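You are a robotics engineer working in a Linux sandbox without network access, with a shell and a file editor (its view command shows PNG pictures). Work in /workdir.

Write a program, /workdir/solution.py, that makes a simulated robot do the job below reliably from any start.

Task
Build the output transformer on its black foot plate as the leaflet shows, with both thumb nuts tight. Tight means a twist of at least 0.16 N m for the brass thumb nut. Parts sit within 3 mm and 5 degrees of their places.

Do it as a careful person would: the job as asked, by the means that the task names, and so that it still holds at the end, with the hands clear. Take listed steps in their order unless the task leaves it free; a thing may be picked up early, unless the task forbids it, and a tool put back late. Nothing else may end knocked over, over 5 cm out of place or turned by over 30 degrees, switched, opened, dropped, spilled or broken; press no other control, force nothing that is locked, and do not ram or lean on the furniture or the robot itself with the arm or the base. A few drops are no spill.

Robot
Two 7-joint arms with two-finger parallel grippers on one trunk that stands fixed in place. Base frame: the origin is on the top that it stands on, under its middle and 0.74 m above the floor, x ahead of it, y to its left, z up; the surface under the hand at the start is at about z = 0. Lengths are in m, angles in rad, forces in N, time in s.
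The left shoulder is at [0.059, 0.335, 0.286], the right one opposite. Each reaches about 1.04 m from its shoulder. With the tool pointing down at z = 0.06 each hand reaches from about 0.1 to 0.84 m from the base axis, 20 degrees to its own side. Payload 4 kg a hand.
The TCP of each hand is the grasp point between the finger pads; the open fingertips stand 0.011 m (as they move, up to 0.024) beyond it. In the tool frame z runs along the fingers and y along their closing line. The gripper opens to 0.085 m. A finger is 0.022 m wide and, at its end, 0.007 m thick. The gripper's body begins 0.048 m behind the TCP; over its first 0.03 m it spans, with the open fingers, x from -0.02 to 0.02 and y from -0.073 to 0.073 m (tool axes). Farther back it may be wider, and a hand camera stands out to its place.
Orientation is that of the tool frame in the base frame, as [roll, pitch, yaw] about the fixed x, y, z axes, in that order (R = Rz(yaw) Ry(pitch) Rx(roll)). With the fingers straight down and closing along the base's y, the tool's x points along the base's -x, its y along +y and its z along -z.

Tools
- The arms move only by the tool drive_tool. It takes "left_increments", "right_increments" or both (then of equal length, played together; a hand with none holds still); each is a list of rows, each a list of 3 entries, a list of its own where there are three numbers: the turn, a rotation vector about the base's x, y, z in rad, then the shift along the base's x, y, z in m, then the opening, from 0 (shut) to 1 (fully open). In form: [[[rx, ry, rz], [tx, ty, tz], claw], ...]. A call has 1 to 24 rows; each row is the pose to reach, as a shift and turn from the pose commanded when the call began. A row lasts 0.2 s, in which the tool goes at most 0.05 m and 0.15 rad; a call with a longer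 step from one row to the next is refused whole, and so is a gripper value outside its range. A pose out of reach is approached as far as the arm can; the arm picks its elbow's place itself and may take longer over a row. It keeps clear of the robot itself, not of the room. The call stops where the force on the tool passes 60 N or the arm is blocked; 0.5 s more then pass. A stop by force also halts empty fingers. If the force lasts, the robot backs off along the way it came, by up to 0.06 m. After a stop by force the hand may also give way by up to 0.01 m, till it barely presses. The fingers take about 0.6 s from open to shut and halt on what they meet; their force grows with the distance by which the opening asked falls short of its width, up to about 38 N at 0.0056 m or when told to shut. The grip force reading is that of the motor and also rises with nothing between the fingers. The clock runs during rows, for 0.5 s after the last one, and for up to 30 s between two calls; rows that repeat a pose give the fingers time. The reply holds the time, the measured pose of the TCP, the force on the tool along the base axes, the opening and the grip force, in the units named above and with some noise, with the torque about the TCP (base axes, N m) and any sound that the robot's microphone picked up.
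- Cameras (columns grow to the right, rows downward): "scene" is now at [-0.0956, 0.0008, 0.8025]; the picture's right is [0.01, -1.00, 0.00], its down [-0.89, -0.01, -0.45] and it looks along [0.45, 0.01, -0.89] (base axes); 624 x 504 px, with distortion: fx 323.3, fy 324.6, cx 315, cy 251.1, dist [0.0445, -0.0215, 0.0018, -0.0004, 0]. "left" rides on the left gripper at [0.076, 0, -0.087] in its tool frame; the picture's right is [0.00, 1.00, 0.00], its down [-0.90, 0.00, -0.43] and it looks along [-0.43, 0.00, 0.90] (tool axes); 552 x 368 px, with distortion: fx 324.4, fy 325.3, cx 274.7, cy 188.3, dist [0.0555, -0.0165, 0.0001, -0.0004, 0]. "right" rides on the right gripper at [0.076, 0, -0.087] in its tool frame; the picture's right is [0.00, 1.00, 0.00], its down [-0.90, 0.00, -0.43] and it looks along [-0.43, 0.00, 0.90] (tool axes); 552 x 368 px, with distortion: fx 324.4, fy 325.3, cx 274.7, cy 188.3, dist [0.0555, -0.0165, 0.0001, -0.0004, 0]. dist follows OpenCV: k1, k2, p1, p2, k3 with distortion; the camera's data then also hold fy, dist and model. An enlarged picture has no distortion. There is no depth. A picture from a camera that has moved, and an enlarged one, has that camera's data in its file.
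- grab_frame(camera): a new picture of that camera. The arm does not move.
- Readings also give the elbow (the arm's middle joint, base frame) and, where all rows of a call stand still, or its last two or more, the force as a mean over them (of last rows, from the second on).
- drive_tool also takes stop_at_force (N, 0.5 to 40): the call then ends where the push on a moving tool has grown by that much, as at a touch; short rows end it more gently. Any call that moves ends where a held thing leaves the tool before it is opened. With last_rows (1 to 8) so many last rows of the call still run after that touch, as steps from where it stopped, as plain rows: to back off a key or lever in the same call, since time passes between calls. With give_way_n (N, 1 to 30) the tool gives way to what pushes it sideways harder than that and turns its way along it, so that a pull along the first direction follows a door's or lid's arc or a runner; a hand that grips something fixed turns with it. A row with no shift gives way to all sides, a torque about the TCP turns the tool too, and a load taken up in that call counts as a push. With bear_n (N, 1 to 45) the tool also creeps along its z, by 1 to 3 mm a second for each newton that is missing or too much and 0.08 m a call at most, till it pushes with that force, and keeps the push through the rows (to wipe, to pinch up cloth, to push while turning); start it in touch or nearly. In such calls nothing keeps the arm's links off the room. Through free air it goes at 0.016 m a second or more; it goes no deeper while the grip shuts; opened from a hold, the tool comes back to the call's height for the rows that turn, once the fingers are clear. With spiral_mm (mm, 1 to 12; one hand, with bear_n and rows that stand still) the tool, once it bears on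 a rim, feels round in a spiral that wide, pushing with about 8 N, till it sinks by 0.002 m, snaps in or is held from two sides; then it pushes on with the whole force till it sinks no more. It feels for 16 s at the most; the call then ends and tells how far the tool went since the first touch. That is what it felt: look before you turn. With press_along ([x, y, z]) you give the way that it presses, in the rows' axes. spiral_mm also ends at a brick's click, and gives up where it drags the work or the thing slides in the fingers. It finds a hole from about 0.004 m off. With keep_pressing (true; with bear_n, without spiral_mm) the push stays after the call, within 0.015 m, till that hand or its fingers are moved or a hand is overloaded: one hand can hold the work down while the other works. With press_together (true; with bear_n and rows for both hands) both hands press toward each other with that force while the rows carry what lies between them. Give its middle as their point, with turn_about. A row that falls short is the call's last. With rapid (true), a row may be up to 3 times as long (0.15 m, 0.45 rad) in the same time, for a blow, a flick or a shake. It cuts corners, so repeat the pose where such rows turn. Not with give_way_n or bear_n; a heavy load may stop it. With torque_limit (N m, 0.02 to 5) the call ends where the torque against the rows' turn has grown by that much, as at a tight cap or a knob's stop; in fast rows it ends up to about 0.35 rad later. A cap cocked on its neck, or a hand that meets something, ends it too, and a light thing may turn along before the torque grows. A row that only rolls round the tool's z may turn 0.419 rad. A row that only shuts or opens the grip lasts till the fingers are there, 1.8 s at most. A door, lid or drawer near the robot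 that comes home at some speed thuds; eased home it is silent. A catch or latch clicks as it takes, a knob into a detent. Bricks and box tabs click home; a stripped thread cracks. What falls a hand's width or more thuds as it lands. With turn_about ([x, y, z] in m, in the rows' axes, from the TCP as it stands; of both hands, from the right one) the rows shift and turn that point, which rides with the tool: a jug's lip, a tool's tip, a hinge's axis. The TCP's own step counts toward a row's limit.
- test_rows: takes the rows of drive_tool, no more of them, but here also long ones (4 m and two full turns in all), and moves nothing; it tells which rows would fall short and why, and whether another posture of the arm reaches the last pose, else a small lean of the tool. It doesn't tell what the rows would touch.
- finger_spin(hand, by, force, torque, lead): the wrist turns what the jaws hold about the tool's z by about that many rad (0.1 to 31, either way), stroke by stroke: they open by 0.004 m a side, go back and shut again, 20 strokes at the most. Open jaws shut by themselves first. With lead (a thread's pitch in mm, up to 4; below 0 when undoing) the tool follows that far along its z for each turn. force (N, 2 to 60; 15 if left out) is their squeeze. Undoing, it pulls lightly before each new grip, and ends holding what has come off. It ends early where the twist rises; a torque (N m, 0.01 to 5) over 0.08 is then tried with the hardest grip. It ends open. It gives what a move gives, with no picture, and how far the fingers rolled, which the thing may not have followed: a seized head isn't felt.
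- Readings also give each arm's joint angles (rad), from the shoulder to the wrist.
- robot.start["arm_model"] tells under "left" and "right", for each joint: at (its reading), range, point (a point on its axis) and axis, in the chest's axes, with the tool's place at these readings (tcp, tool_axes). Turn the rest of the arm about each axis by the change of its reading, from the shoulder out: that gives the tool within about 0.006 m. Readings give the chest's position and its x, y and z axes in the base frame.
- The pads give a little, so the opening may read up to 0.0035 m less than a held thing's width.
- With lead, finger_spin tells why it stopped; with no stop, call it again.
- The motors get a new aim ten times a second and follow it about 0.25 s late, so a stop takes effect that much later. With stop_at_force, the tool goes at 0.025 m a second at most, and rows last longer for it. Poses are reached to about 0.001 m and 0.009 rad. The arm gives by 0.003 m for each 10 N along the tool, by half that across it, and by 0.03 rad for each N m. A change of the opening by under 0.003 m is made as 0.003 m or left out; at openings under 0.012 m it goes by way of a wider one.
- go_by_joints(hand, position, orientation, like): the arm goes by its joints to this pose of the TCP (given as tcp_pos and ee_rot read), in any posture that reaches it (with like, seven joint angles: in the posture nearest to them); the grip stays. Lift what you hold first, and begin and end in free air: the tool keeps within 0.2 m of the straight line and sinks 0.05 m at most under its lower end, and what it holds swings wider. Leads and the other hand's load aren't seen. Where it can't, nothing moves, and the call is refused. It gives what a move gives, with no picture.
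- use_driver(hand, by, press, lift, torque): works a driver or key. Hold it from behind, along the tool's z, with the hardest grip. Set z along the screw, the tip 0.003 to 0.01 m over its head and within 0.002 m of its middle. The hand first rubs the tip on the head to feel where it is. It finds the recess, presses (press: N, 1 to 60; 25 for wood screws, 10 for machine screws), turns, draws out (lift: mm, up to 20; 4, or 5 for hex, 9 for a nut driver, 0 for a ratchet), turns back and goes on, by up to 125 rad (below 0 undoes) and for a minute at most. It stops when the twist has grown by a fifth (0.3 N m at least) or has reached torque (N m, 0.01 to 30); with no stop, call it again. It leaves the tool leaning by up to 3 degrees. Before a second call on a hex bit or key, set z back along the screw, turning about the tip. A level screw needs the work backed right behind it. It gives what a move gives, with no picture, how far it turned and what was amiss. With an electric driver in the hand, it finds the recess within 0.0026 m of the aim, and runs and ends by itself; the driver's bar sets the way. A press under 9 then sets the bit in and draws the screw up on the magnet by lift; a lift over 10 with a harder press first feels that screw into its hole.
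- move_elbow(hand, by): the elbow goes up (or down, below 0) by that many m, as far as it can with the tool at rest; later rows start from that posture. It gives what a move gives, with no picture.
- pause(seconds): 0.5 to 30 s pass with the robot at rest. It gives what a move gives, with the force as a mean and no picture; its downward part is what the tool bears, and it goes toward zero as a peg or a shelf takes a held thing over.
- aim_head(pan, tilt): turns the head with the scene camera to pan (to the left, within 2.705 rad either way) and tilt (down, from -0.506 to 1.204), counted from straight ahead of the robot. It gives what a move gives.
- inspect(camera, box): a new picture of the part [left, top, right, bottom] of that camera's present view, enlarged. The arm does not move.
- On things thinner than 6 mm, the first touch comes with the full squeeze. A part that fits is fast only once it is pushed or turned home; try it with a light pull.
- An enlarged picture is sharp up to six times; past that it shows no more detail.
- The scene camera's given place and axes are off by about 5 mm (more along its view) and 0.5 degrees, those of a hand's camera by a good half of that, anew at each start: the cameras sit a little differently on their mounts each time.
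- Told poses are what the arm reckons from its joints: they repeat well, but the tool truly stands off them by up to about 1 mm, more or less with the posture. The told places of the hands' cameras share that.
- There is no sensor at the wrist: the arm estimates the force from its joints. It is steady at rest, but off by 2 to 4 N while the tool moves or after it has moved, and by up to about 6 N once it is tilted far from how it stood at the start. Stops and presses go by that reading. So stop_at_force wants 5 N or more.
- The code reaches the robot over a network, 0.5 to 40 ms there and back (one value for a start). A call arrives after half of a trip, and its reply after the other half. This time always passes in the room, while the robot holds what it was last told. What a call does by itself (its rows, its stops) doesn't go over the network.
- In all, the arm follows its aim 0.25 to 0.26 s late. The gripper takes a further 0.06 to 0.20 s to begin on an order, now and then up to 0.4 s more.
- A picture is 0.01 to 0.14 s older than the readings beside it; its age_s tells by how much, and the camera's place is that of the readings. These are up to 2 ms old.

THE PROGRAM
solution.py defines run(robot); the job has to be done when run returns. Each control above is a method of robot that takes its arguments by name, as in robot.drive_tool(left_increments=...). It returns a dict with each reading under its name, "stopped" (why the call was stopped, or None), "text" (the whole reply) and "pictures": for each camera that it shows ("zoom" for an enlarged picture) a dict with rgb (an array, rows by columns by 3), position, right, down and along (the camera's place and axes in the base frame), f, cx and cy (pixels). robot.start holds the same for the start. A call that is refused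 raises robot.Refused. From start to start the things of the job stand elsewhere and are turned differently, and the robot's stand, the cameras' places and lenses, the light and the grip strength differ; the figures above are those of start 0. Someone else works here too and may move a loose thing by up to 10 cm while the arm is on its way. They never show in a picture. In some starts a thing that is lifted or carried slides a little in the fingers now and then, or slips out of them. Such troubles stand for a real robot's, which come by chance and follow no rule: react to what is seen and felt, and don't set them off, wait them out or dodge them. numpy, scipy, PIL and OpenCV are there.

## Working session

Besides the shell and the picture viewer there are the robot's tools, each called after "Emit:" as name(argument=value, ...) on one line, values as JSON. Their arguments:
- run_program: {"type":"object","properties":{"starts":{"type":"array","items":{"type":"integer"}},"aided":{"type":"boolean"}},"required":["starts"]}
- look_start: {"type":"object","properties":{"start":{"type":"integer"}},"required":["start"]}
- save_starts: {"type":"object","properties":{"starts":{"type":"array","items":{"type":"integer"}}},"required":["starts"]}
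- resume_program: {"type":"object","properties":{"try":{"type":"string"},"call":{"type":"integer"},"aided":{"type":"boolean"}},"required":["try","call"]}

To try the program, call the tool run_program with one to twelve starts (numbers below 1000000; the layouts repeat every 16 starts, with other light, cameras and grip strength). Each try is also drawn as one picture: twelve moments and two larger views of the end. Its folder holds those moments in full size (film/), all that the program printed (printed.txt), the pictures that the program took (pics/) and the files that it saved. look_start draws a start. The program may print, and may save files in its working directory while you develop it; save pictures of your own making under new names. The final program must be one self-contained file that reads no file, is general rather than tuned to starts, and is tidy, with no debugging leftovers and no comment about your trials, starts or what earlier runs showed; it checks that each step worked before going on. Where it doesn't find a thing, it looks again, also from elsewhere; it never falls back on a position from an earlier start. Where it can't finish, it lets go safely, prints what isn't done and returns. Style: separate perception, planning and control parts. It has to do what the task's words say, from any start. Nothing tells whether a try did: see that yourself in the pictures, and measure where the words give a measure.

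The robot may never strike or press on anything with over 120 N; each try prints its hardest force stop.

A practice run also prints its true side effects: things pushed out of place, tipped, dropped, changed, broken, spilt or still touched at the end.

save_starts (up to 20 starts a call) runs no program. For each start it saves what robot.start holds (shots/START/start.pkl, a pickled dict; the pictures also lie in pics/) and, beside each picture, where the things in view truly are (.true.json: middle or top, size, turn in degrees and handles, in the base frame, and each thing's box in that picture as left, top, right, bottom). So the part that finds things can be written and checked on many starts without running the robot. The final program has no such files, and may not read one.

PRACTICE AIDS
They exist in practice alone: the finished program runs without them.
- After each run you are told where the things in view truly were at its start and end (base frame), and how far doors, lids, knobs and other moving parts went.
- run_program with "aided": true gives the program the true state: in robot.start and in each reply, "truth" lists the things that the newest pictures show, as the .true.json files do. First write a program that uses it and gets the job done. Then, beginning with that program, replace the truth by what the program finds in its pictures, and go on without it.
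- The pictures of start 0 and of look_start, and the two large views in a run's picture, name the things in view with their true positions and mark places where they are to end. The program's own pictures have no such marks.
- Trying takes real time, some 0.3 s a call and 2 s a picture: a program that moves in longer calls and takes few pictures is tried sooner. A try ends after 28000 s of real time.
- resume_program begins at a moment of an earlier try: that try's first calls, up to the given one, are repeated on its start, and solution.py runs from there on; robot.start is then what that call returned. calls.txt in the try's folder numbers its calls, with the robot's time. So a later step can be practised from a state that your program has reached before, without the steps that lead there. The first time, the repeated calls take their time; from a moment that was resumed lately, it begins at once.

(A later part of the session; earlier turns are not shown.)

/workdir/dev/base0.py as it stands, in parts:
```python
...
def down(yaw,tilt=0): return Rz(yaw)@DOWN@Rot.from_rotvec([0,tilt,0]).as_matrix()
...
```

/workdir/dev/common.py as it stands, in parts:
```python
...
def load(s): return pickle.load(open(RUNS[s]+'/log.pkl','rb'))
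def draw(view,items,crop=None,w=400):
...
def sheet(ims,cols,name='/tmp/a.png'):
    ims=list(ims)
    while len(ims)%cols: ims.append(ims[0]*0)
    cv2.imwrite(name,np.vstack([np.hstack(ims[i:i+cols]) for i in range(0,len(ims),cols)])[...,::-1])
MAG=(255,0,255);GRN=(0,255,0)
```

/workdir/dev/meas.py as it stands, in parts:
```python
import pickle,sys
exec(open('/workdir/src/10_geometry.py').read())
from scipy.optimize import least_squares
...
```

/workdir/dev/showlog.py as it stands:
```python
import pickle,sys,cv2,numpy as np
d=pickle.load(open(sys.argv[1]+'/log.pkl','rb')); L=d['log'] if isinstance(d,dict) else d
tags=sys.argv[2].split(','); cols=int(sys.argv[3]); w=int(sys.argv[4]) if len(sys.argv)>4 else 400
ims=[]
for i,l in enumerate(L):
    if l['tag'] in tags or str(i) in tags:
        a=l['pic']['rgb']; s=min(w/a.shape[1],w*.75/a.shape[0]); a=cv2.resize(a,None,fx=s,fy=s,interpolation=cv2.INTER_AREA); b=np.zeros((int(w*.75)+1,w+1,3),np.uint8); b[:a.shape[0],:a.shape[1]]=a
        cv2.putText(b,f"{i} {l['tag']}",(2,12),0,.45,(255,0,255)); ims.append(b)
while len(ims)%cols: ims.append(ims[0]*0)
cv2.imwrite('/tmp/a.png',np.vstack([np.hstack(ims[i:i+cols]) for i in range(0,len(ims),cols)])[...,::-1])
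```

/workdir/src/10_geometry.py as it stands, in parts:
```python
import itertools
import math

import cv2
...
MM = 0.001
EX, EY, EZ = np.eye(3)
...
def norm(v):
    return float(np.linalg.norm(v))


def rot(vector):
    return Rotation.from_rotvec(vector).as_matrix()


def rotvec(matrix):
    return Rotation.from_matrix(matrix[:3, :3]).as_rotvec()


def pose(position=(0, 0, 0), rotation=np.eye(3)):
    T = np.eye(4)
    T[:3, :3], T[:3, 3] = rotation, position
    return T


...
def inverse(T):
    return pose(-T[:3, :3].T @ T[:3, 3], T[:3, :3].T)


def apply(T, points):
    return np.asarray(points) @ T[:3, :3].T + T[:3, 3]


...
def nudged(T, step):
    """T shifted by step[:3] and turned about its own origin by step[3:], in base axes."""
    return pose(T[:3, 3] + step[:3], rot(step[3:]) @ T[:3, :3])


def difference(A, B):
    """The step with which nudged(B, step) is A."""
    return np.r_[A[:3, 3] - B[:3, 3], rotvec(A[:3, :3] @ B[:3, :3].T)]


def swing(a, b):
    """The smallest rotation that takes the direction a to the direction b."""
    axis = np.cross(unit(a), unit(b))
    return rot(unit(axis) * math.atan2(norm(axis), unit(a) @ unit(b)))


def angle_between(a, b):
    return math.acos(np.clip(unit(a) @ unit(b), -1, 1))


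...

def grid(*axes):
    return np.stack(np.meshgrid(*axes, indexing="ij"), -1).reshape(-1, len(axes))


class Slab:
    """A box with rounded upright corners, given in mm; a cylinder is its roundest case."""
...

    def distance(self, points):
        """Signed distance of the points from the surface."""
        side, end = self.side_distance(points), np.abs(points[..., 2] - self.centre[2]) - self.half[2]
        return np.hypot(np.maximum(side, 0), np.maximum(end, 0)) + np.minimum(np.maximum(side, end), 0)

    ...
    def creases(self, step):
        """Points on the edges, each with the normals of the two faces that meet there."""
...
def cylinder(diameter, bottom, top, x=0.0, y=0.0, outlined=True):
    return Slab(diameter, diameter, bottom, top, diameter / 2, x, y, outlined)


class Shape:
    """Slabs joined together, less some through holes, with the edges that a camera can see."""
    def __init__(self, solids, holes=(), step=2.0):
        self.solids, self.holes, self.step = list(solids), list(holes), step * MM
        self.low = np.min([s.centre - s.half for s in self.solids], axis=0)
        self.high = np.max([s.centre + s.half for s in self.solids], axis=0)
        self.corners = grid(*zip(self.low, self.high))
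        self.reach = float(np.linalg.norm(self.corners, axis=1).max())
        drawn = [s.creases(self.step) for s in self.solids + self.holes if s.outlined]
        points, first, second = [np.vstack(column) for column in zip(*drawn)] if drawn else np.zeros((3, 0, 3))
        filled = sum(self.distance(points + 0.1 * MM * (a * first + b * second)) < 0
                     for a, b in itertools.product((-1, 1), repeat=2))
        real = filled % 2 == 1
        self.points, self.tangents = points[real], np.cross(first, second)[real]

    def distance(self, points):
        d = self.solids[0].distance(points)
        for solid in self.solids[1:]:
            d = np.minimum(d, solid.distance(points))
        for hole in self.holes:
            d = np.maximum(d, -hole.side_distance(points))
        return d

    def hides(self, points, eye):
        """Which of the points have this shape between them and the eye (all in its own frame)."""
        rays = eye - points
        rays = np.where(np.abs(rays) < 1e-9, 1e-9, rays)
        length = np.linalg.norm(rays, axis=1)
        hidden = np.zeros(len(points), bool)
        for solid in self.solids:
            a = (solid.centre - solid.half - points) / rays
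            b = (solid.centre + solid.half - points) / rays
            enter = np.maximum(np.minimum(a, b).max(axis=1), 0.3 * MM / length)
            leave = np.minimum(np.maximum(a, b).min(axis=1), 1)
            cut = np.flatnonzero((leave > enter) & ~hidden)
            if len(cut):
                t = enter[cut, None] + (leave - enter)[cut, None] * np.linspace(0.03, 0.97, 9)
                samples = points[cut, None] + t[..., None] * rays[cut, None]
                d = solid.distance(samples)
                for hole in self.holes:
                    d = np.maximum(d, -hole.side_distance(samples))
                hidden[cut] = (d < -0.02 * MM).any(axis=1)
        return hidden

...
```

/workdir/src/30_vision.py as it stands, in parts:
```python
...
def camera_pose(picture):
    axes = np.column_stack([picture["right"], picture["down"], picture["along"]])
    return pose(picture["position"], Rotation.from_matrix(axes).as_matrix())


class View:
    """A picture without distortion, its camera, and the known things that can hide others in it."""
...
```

View /tmp/b.png

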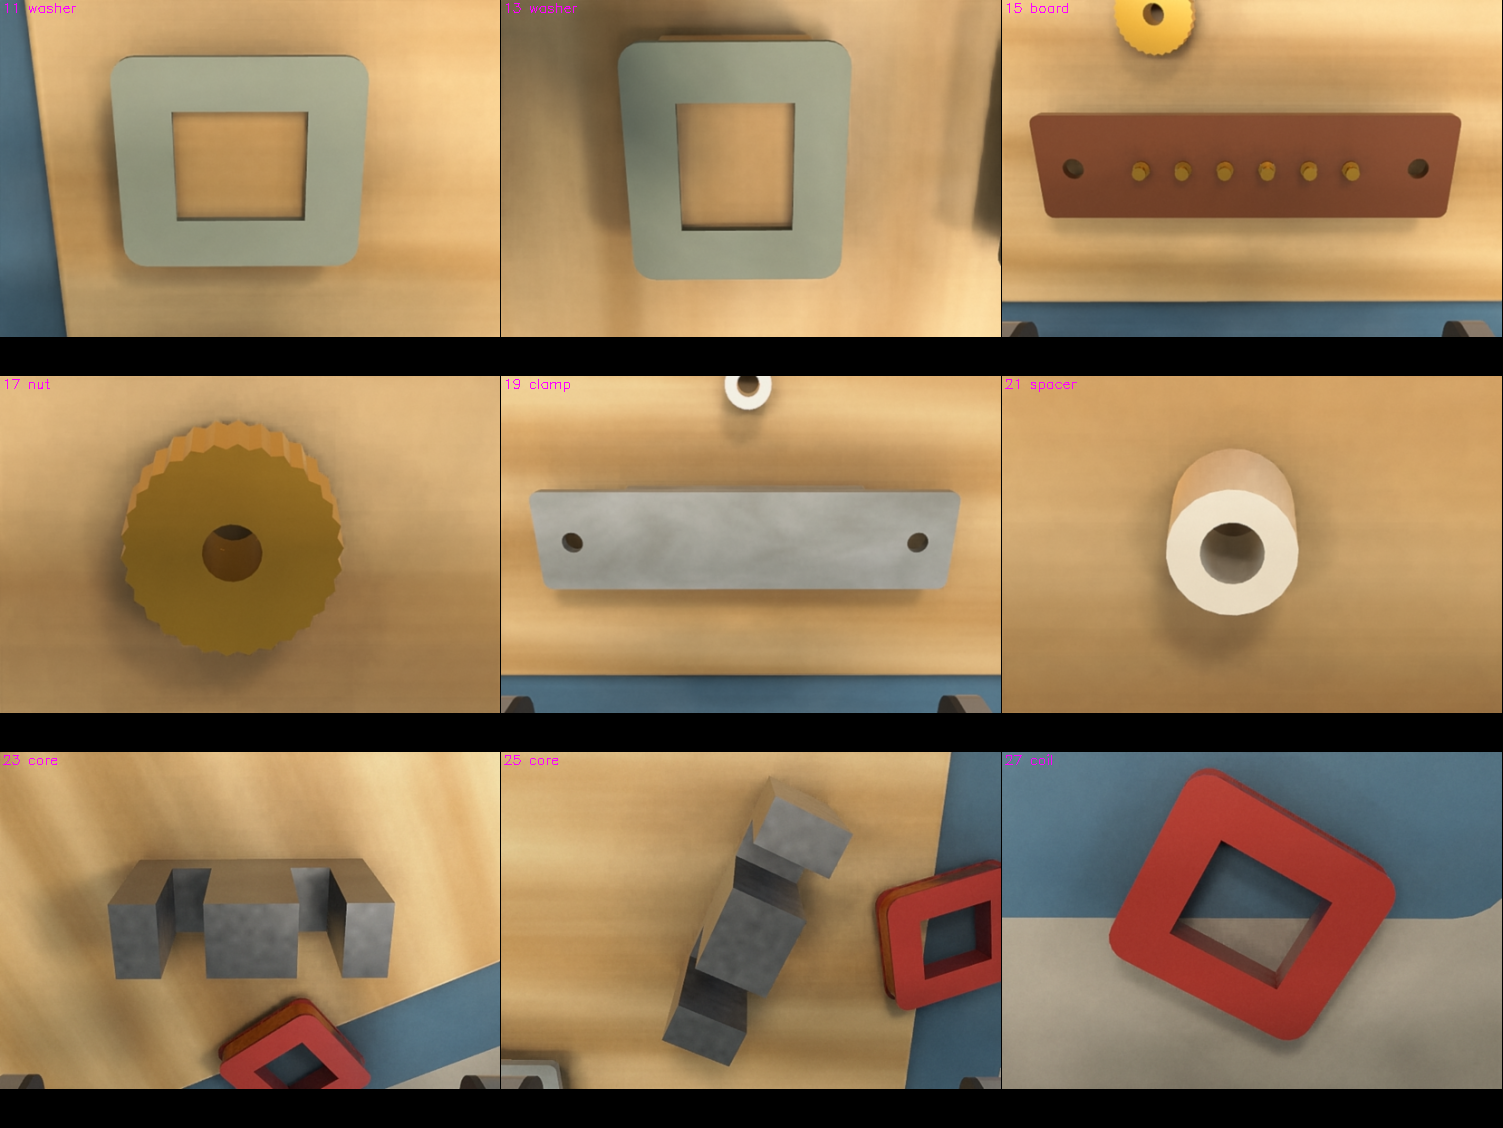

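View /tmp/a.png

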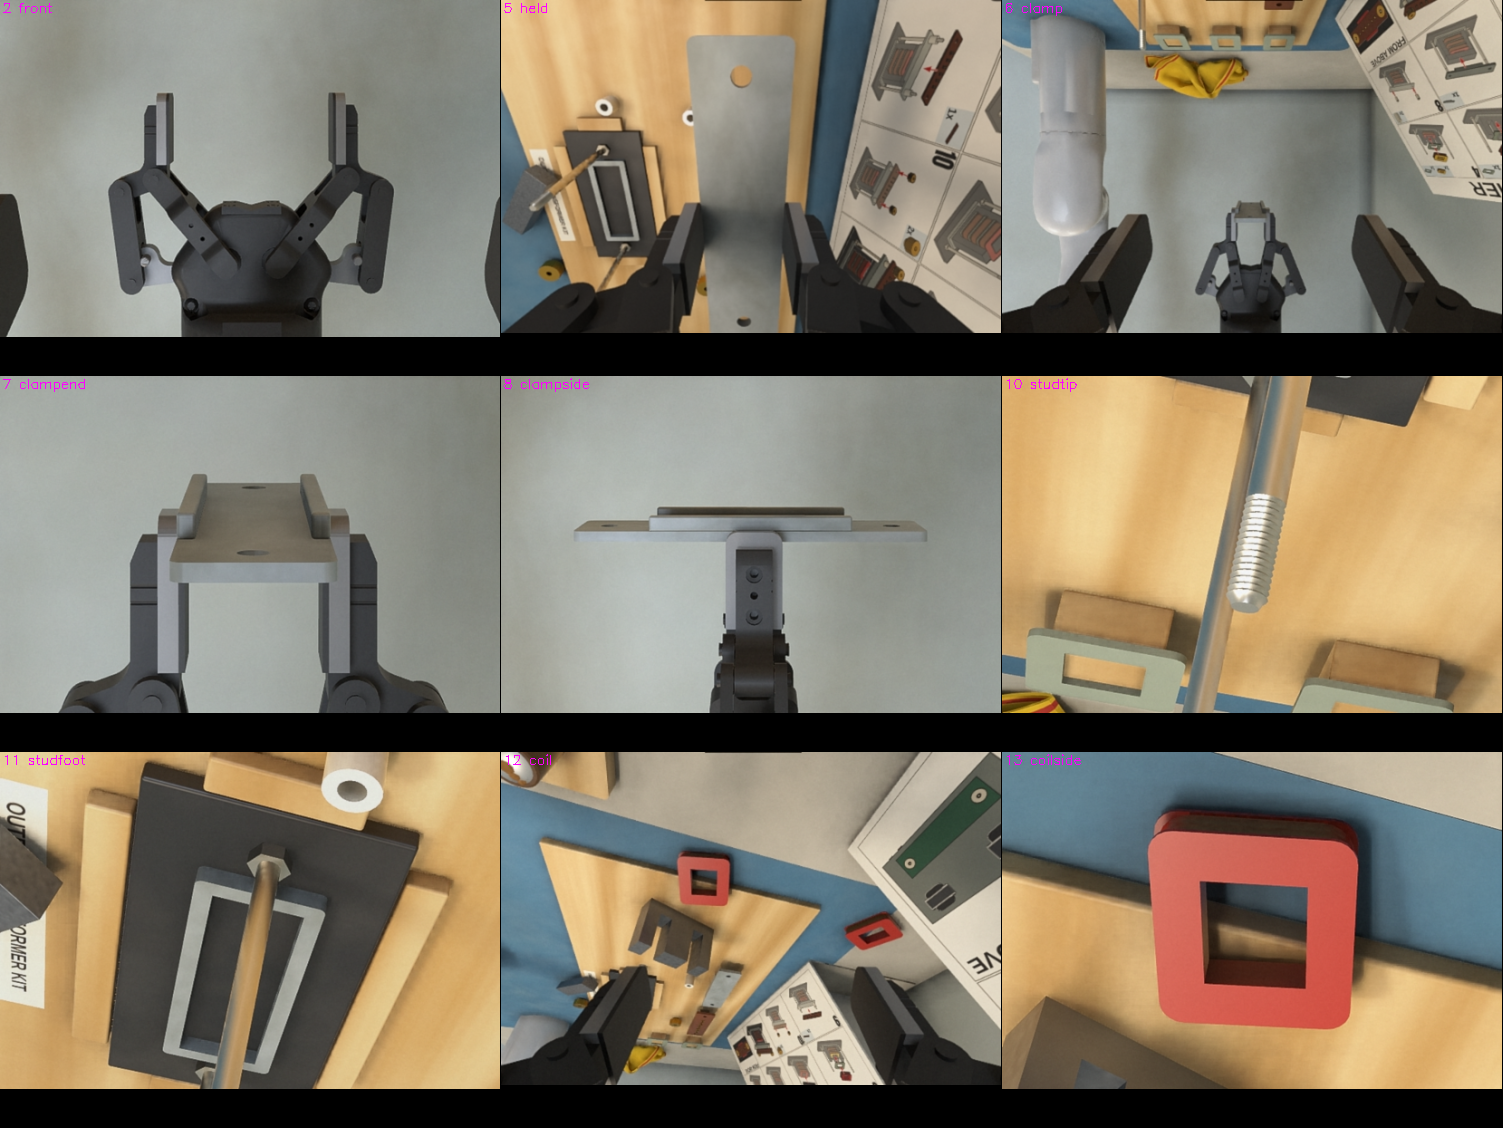

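```bash
cd /workdir; cat > dev/mount.py <<'E'
exec(open('/workdir/dev/common.py').read())
for s in (0,1,4,7,14):
    d=load(s)
    for h in('left','right'):
        A=[];B=[]
        for l in d['log']:
            if l['cam']==h and l['tag'] in('calw','overw'):
                r=l['r']; A.append(pose(r[h+'_tcp_pos'],Rotation.from_euler('xyz',r[h+'_ee_rot']).as_matrix())); B.append(camera_pose(l['pic']))
        M0=inverse(A[0])@B[0]
        def f(x): return np.concatenate([difference(nudged(a,np.r_[x[6:9],x[9:12]])@nudged(M0,x[:6]),b)*[1,1,1,.2,.2,.2] for a,b in zip(A,B)]+[x*1e-3])
        x=least_squares(f,np.zeros(12),x_scale=1e-3).x; M=nudged(M0,x[:6])
        print(s,h[0],'mount',M[:3,3]*1e3,rotvec(M)*1e3,'bias',x[6:]*1e3,'res',np.sqrt((f(x)[:-12].reshape(-1,6)**2).mean(0))*1e3/[1,1,1,.2,.2,.2])
print({k:v for k,v in l['pic'].items() if k!='rgb'}); print({k:v for k,v in l['r'].items() if k!='text'}); print(d['start']['arm_model']['left']['range'])
E
python dev/mount.py
```

```text
0 l mount [ 76.42   0.33 -86.35] [-348.64 -349.51 1543.98] bias [ 0.28 -0.59 -0.07 -0.7   0.22  2.01] res [0.11 0.1  0.15 0.38 0.48 0.73]
0 r mount [ 76.23  -0.24 -86.7 ] [-349.12 -348.21 1540.11] bias [ 0.37  0.31  0.49 -0.74 -0.06 -2.57] res [0.06 0.16 0.15 0.56 0.31 0.86]
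1 l mount [ 76.37   0.22 -86.52] [-348.88 -349.3  1543.31] bias [-0.35  0.99 -0.4  -0.33  0.43  1.38] res [0.14 0.13 0.13 0.56 0.35 0.78]
1 r mount [ 76.28  -0.05 -86.99] [-348.86 -348.49 1540.18] bias [-0.47 -0.61  0.26  0.34  0.28 -1.86] res [0.17 0.15 0.21 0.53 0.57 0.6 ]
4 l mount [ 76.34   0.03 -86.04] [-348.85 -348.19 1542.3 ] bias [-0.17  0.58  0.32 -0.23  0.1  -0.45] res [0.17 0.16 0.1  0.57 0.47 0.31]
4 r mount [ 76.5   -0.18 -87.05] [-349.11 -349.05 1539.  ] bias [-0.15 -0.42 -0.07 -0.18 -0.09 -3.98] res [0.08 0.12 0.1  0.61 0.29 0.59]
7 l mount [ 76.47   0.23 -86.22] [-348.42 -349.17 1543.83] bias [-0.4  -0.53  0.15  1.03  1.09  1.87] res [0.08 0.17 0.17 0.68 0.56 0.54]
7 r mount [ 76.35   0.01 -86.48] [-349.15 -349.24 1543.3 ] bias [0.39 0.15 0.38 1.55 0.89 1.17] res [0.15 0.06 0.11 0.75 0.37 0.75]
14 l mount [ 76.29  -0.22 -86.65] [-348.96 -348.46 1539.16] bias [-0.11 -0.77 -0.42 -0.34 -0.34 -4.39] res [0.14 0.14 0.14 0.45 0.38 0.68]
14 r mount [ 76.36   0.04 -86.86] [-348.74 -349.38 1544.42] bias [ 0.5   0.32  0.3  -0.03  0.33  0.98] res [0.13 0.18 0.14 0.74 0.57 0.75]
{'position': array([0.15, 0.12, 0.39]), 'right': array([-0.93, -0.36, -0.  ]), 'down': array([-0.33,  0.84,  0.43]), 'along': array([-0.15,  0.4 , -0.91]), 'f': 324.4, 'cx': 274.7, 'cy': 188.3, 'fy': 325.3, 'dist': array([ 0.06, -0.02,  0.  , -0.  ,  0.  ]), 'model': 'radial', 'age_s': 0.128}
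{'stopped': None, 't': 71.3, 'left_tcp_pos': [0.1213, 0.1937, 0.3001], 'left_ee_rot': [3.141, -0.005, -1.201], 'left_ft_force': [1.7, -0.7, 0.0], 'left_moment': [0.15, 0.22, -0.01], 'left_grip_width': 0.0851, 'left_gripper_force': 0.1, 'left_joint angles': [1.126, -0.389, -0.007, 2.169, -0.003, 1.356, 0.068], 'left_elbow': [-0.004, 0.4761, 0.675], 'right_tcp_pos': [0.3401, -0.2903, 0.3802], 'right_ee_rot': [3.142, -0.002, 1.574], 'right_ft_force': [-2.1, 1.7, 0.3], 'right_moment': [-0.15, -0.27, 0.05], 'right_grip_width': 0.0851, 'right_gripper_force': 0.1, 'right_joint angles': [0.162, -0.075, 0.026, 1.695, 0.0, 1.52, 1.438], 'right_elbow': [0.03, -0.3399, 0.705], 'chest position': [-0.0002, 0.0001, 0.2858], 'chest axes': [[1.0, 0.0, 0.0], [0.0, 1.0, 0.0], [0.0, 0.0, 1.0]], 'head pan, tilt': [-0.009, 1.15]}
[[-3.05433, 3.05433], [-2.19911, 2.19911], [-3.05433, 3.05433], [0.03491, 2.53073], [-3.05433, 3.05433], [-2.04204, 2.04204], [-3.05433, 3.05433]]
```

```bash
cd /workdir; python dev/showlog.py runs/008_start10 wide,tile,overw 4 400; cp /tmp/a.png /tmp/b.png;  python dev/showlog.py runs/007_start8 wide,tile,overw 4 400
```

```text
(no output)
```

View /tmp/b.png

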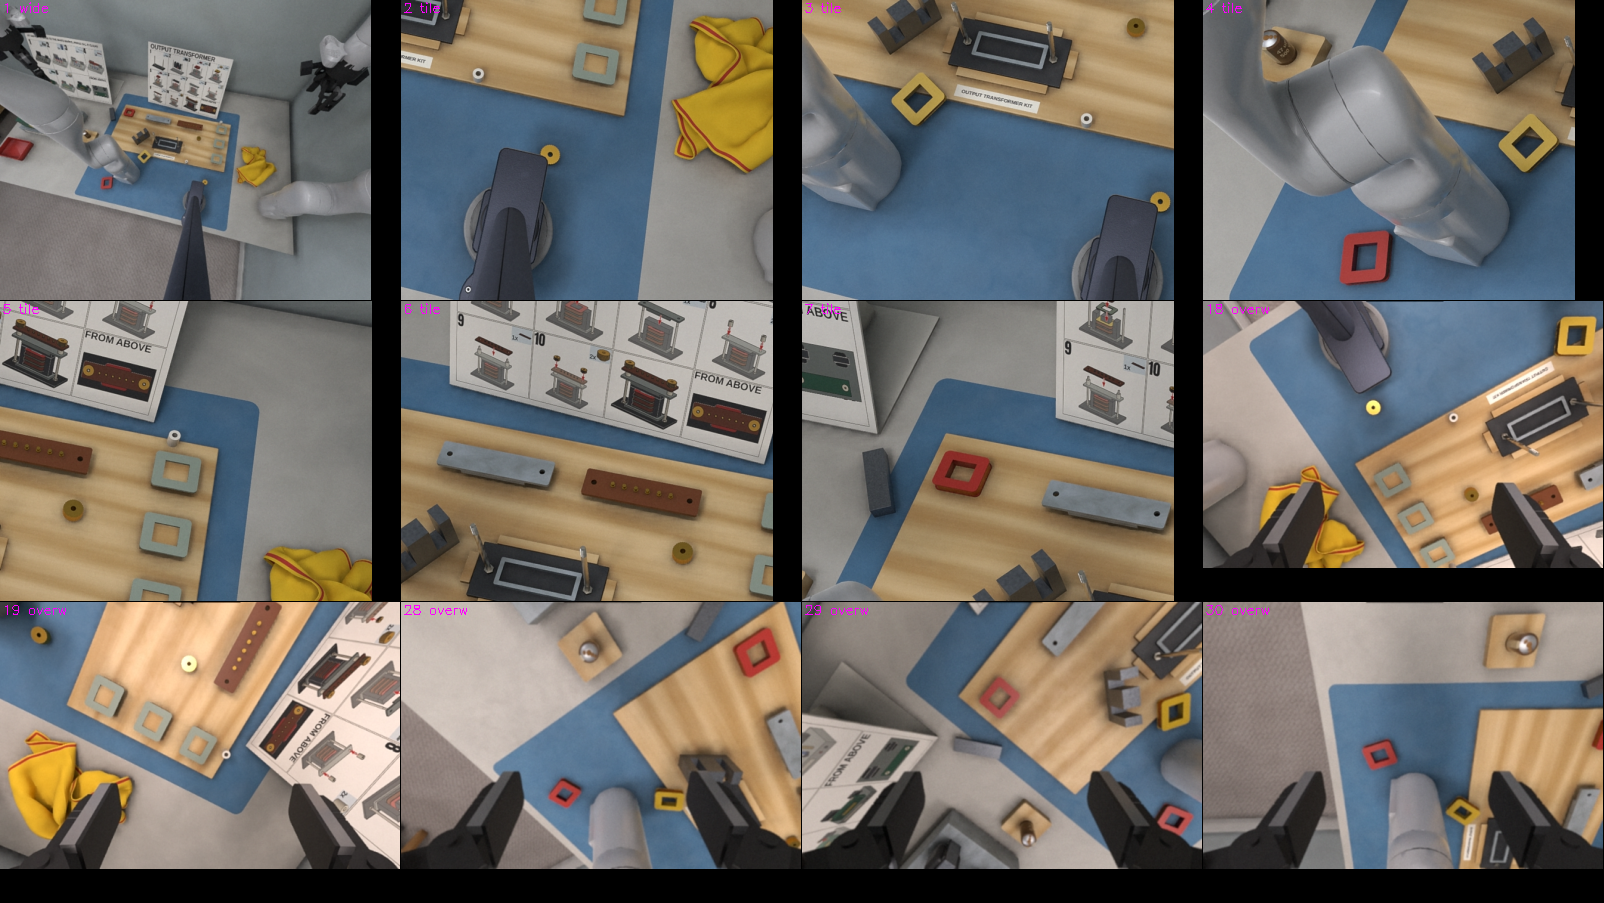

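View /tmp/a.png

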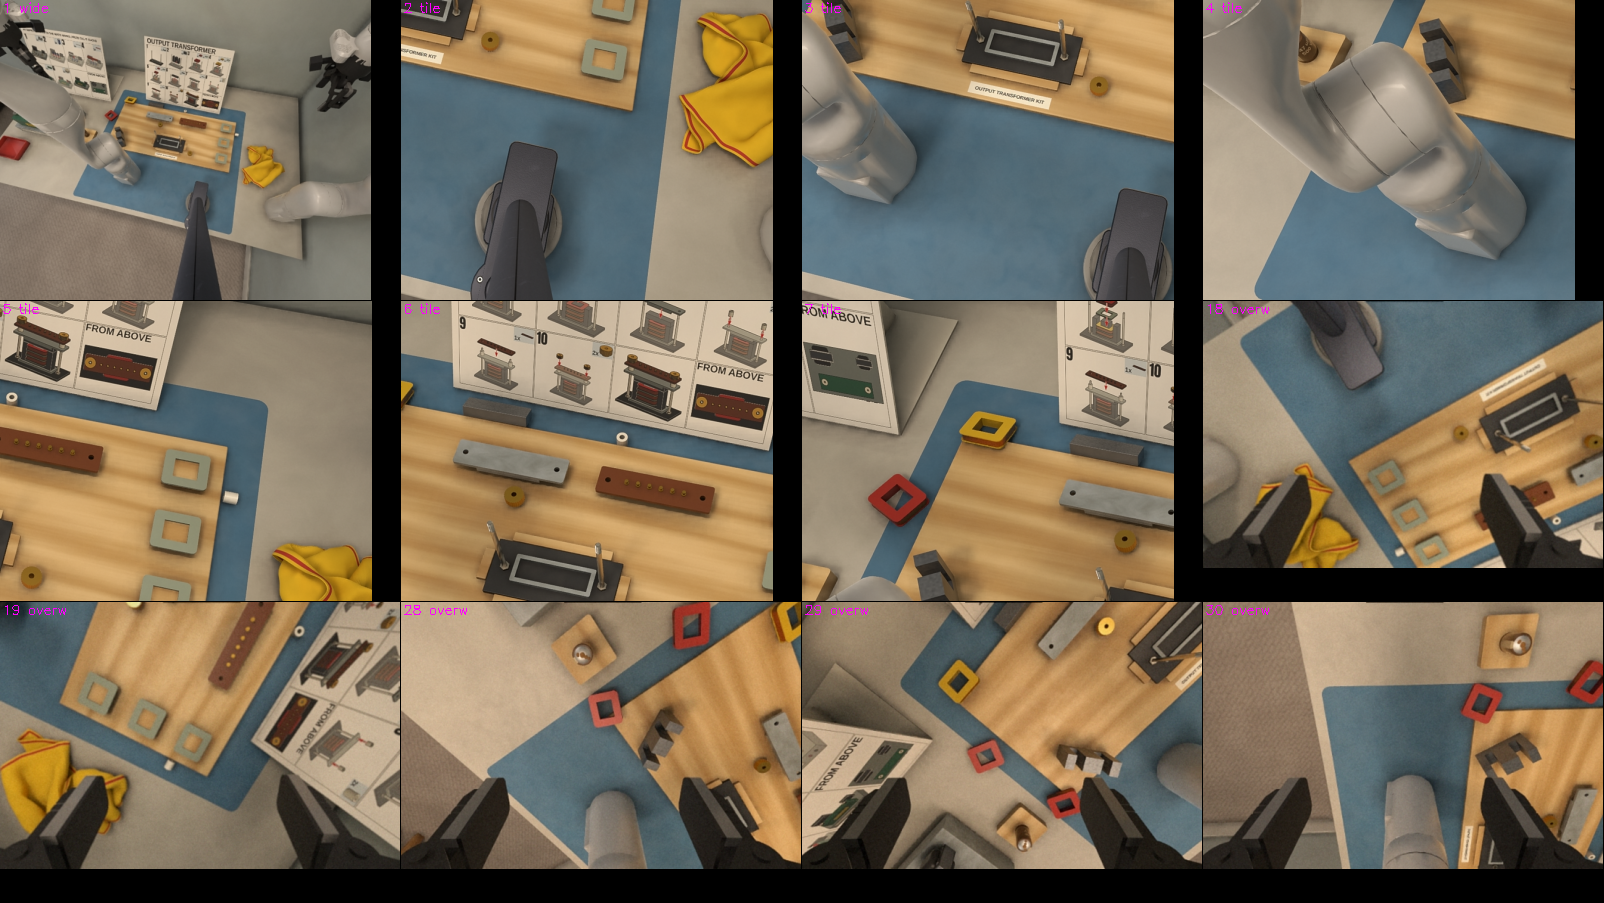

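```bash
cd /workdir; cat > dev/tri.py <<'E'
exec(open('/workdir/dev/common.py').read())
d=load(10); L=d['log']; CAL=pickle.load(open('dev/cal.pkl','rb'))
def ray(i,u,w=400):
    l=L[i]; v=View(l['pic'],CAL.get((10,l['cam']),np.eye(4))); return v
things=[(Shape([Slab(140,56,0,110,x=5),cylinder(100,0,20),Slab(60,44,110,800,x=-10)],step=6),pose(),MAG),(Shape([cylinder(92,0,350)],step=6),pose([.059,.335,0]),GRN),(Shape([cylinder(92,0,350)],step=6),pose([.059,-.335,0]),GRN)]
sheet([draw(ray(i,0),things,w=530) for i in(2,3,18,28,30,1)],3)
E
python dev/tri.py
```

```text
(no output)
```

View /tmp/a.png

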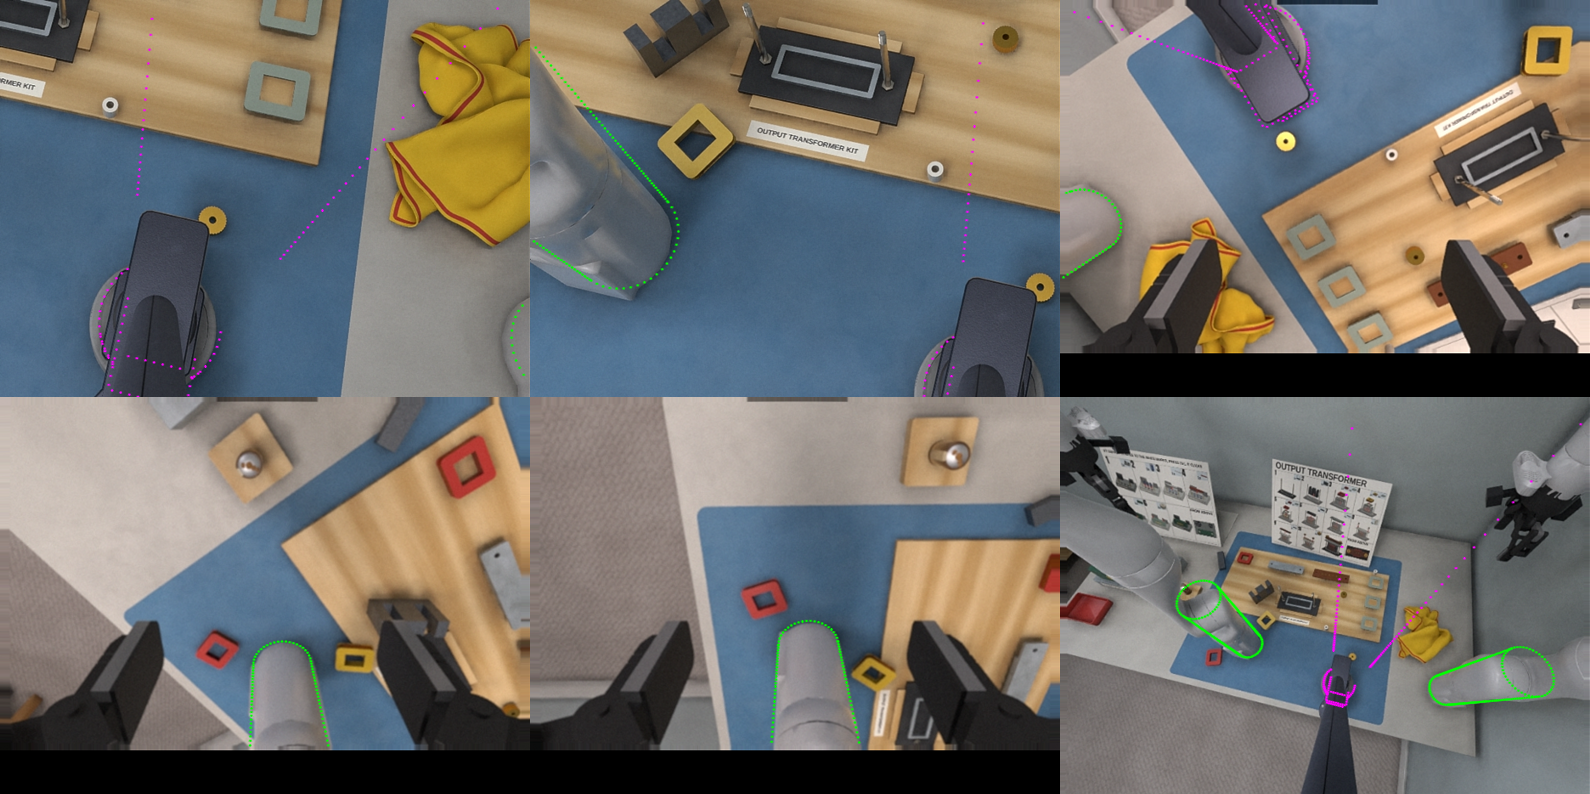

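```bash
cd /workdir; python - <<'E'
import re
p='src/10_geometry.py'; s=open(p).read()
s=s.replace('''import itertools
import math
''','''import copy
import functools
import itertools
import math
''')
s=s.replace('''def grid(*axes):''','''def tilt_of(tool):
    """How far a tool leans from pointing straight down."""
    return angle_between(tool[:3, 2], -EZ)


def grid(*axes):''')
old=s[s.index('        drawn = [s.creases'):s.index('    def distance(self, points):\n        d = self.solids[0]')]
new='''        self.points, self.tangents = self.edges([s for s in self.solids + self.holes if s.outlined])
        self.skin = self.edges(self.solids)[0]

    def edges(self, slabs):
        """Points and tangents on those edges of the slabs that are edges of the whole."""
        drawn = [s.creases(self.step) for s in slabs]
        points, first, second = [np.vstack(column) for column in zip(*drawn)] if drawn else np.zeros((3, 0, 3))
        filled = sum(self.distance(points + 0.1 * MM * (a * first + b * second)) < 0
                     for a, b in itertools.product((-1, 1), repeat=2))
        real = filled % 2 == 1
        return points[real], np.cross(first, second)[real]

'''
s=s.replace(old,new)
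s=s.replace('''    def hides(self, points, eye):''','''    def touches(self, points, margin):
        """Whether any of the points is nearer to this shape than the margin."""
        near = points[((points > self.low - margin) & (points < self.high + margin)).all(axis=1)]
        return len(near) > 0 and self.distance(near).min() < margin

    def hides(self, points, eye):''')
s+='''

def collide(first, A, second, B, margin):
    """Whether two shapes at the poses A and B are nearer to each other than the margin."""
    relative = inverse(B) @ A
    if norm(np.maximum(np.maximum(second.low - relative[:3, 3], relative[:3, 3] - second.high), 0)) > first.reach + margin:
        return False
    return (second.touches(apply(relative, first.skin), margin)
            or first.touches(apply(inverse(relative), second.skin), margin))
'''
open(p,'w').write(s)
E
cat > src/20_models.py <<'E'


# ======================================================================================
# Models of the kit, the bench and the hand (slabs and depths in mm)
# ======================================================================================

SIDES = (-1, 1)
STUD_X = 58
STUD_TOP = 118
BOARD_TOP = 9

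# The foot plate's frame lies on the table under its middle, x along the line of the studs.
FOOT = Shape(
    [Slab(150, 70, 9, 15)]
    + [Slab(94.8, 5, 15, 20, y=s * 14.9) for s in SIDES] + [Slab(5, 24.8, 15, 20, x=s * 44.9) for s in SIDES]
    + [Slab(126, 13, 9, 15, y=s * 41.5, outlined=False) for s in SIDES]
    + [Slab(13, 46, 9, 15, x=s * 81.5, outlined=False) for s in SIDES]
    + [cylinder(11, 15, 20, x=s * STUD_X, outlined=False) for s in SIDES]
    + [cylinder(5.9, 20, STUD_TOP - 1.5, x=s * STUD_X) for s in SIDES]
    + [cylinder(3.6, STUD_TOP - 1.5, STUD_TOP, x=s * STUD_X) for s in SIDES], step=2.5)

BOARD = Shape([Slab(620, 280, 0, BOARD_TOP)], step=8)
LEAFLET = Shape([Slab(420, 310, -2, 0, y=155)], step=10)
TABLE = Shape([Slab(3000, 3000, -100, 0, outlined=False)], step=500)
WALL = Shape([Slab(3000, 400, 0, 2000, y=200, outlined=False)], step=500)
MAST = Shape([Slab(140, 52, 0, 110, x=2), cylinder(104, 0, 20), Slab(70, 50, 110, 650, x=-10)], step=10)
ARM_BASE = Shape([cylinder(94, 0, 220), cylinder(130, 220, 350)], step=10)

UPRIGHT, ON_END, ON_SIDE, INVERTED = np.eye(3), rot(EY * math.pi / 2), rot(EX * math.pi / 2), rot(EX * math.pi)


class Kind:
    """A sort of part. Its frame lies in its middle, x along its length and z up as it is built in.

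    closings: the axes along which the jaws can close on it
    depths:   the most and the least that the fingertips may reach past its middle
    rests:    the ways it can lie, each with the number of quarter turns that then stand it upright
    lean:     how far the tool may lean while it is built in
    """

    def __init__(self, name, shape, closings, depths, rests, lean=0.3, two_faced=True, turned=False):
        self.name, self.shape, self.closings, self.rests = name, shape, closings, rests
        self.depths = np.arange(depths[0], depths[1] - 0.01, -max(1.5, (depths[0] - depths[1]) / 6)) * MM
        self.lean, self.turned = lean, turned
        self.size = shape.high - shape.low
        spins = [rot(EZ * a) for a in np.radians(np.arange(0, 360, 15 if turned else 180))]
        self.faces = [UPRIGHT, INVERTED] if two_faced else [UPRIGHT]
        self.symmetries = [pose(rotation=spin @ face) for face in self.faces for spin in spins]

    def turns_left(self, T):
        """How many quarter turns a part that lies like this is from upright."""
        ups = np.array([S[:3, :3].T @ T[2, :3] for S in self.symmetries])
        return max(self.rests, key=lambda rest: (ups @ rest[0][2]).max())[1]

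    def nearest(self, T, other):
        """Of the poses that look the same as T, the one most like another."""
        alike = max((T @ S for S in self.symmetries), key=lambda P: np.trace(P[:3, :3].T @ other[:3, :3]))
        return pose(T[:3, 3], swing(other[:3, 2], alike[:3, 2]) @ other[:3, :3]) if self.turned else alike

    def height(self, rotation):
        """How high its middle lies over a level surface."""
        return float(-(self.shape.skin @ rotation[2]).min())


BOBBIN = Shape([Slab(54, 48, 4, 5.5, 5), Slab(52, 46, -4, 4, 5, outlined=False), Slab(54, 48, -5.5, -4, 5)],
               [Slab(29.2, 25.2, -5.5, 5.5)])
STUD_HOLES = [cylinder(6.9, -2, 2, x=s * STUD_X) for s in SIDES]

CORE = Kind("core",
            Shape([Slab(84, 24, -28, -14), Slab(28, 24, -14, 28)] + [Slab(14, 24, -14, 28, x=s * 35) for s in SIDES]),
            (EY, EZ), (4, -14), [(UPRIGHT, 0), (ON_END, 1), (ON_SIDE, 2), (INVERTED, 2)], two_faced=False)
WASHER = Kind("washer", Shape([Slab(54, 48, -1, 1, 5)], [Slab(29.2, 25.2, -1, 1)]), (EY,), (5, 0.5), [(UPRIGHT, 0)])
RED_COIL, YELLOW_COIL = (Kind(name, BOBBIN, (EY, EX), (4, -2), [(UPRIGHT, 0), (ON_END, 1), (ON_SIDE, 1)])
                         for name in ("red coil", "yellow coil"))
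BAR = Kind("core bar", Shape([Slab(84, 24, -7, 7)]), (EY, EZ), (5, -4), [(UPRIGHT, 0), (ON_END, 1), (ON_SIDE, 2)])
CLAMP = Kind("clamp", Shape([Slab(140, 34, -2, 2, 3)] + [Slab(80, 3.5, -8, -2, y=s * 15, outlined=False) for s in SIDES],
                            STUD_HOLES, step=2.5), (EY,), (7, 2.5), [(UPRIGHT, 0)], two_faced=False)
SPACER = Kind("spacer", Shape([cylinder(14, -8, 8)], [cylinder(6.8, -8, 8)], step=1.0),
              (EY,), (6, -1.5), [(UPRIGHT, 0), (ON_SIDE, 1)], lean=0.85, turned=True)
TERMINAL = Kind("terminal board",
                Shape([Slab(140, 36, -2, 2, 3)] + [cylinder(5, 2, 8, x=x, outlined=False) for x in range(-35, 36, 14)],
                      STUD_HOLES, step=2.5), (EY,), (7.5, 1.5), [(UPRIGHT, 0)], two_faced=False)
NUT = Kind("thumb nut", Shape([cylinder(23.4, -7, 7)], [cylinder(6.4, -7, 7)], step=1.2),
           (EY,), (5, -1), [(UPRIGHT, 0), (ON_SIDE, 1)], lean=0.05, turned=True)


class Step:
    """A step of the leaflet: the part, its middle over the foot plate, and the top of what it is slid on to."""

    def __init__(self, kind, height, guide_top, x=0):
        self.kind = kind
        self.seat = pose([x * MM, 0, height * MM])
        self.travel = max(0.0, (guide_top - height) * MM - kind.shape.low[2]) if guide_top else 0.0


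STEPS = [Step(CORE, 43, 20),
         Step(WASHER, 30, 71), Step(RED_COIL, 36.5, 71),
         Step(WASHER, 43, 71), Step(YELLOW_COIL, 49.5, 71),
         Step(WASHER, 56, 71), Step(RED_COIL, 62.5, 71),
         Step(BAR, 78, None), Step(CLAMP, 87, STUD_TOP - 6),
         *(Step(SPACER, 97, STUD_TOP, s * STUD_X) for s in SIDES),
         Step(TERMINAL, 107, STUD_TOP),
         *(Step(NUT, 116, STUD_TOP, s * STUD_X) for s in SIDES)]

FULL_OPENING = 0.085
PALM = Shape([Slab(40, 146, -95, -47), cylinder(76, -140, -93), Slab(24, 40, -122, -79, x=-42),
              Slab(37, 32, -116, -79, x=80), Slab(125, 90, -175, -138, 20, x=18)], step=6)


def fingertip(opening):
    """How far the fingertips stand beyond the TCP: they swing on an arc as they close."""
    return (24.6 - 55 * (1 - math.sqrt(1 - ((opening / MM / 2 - 4.5) / 57.15) ** 2))) * MM


@functools.cache
def _fingers(opening_mm):
    half, tip = opening_mm / 2, fingertip(opening_mm * MM) / MM
    slabs = [Slab(22, 7, tip - 37.5, tip, y=s * (half + 3.5)) for s in SIDES]
    slabs += [Slab(15, 6, tip - 38, tip - 6, y=s * (half + 10)) for s in SIDES]
    slabs += [Slab(36, 32, -47, tip - 37.5, y=s * (half + 16)) for s in SIDES]
    return Shape(slabs, step=3)


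def fingers(opening):
    return _fingers(round(min(opening, FULL_OPENING) / MM))
E
sed -i 's/Step(CLAMP, 87, STUD_TOP - 6)/Step(CLAMP, 87, STUD_TOP)/' src/20_models.py
```

```text
(no output)
```

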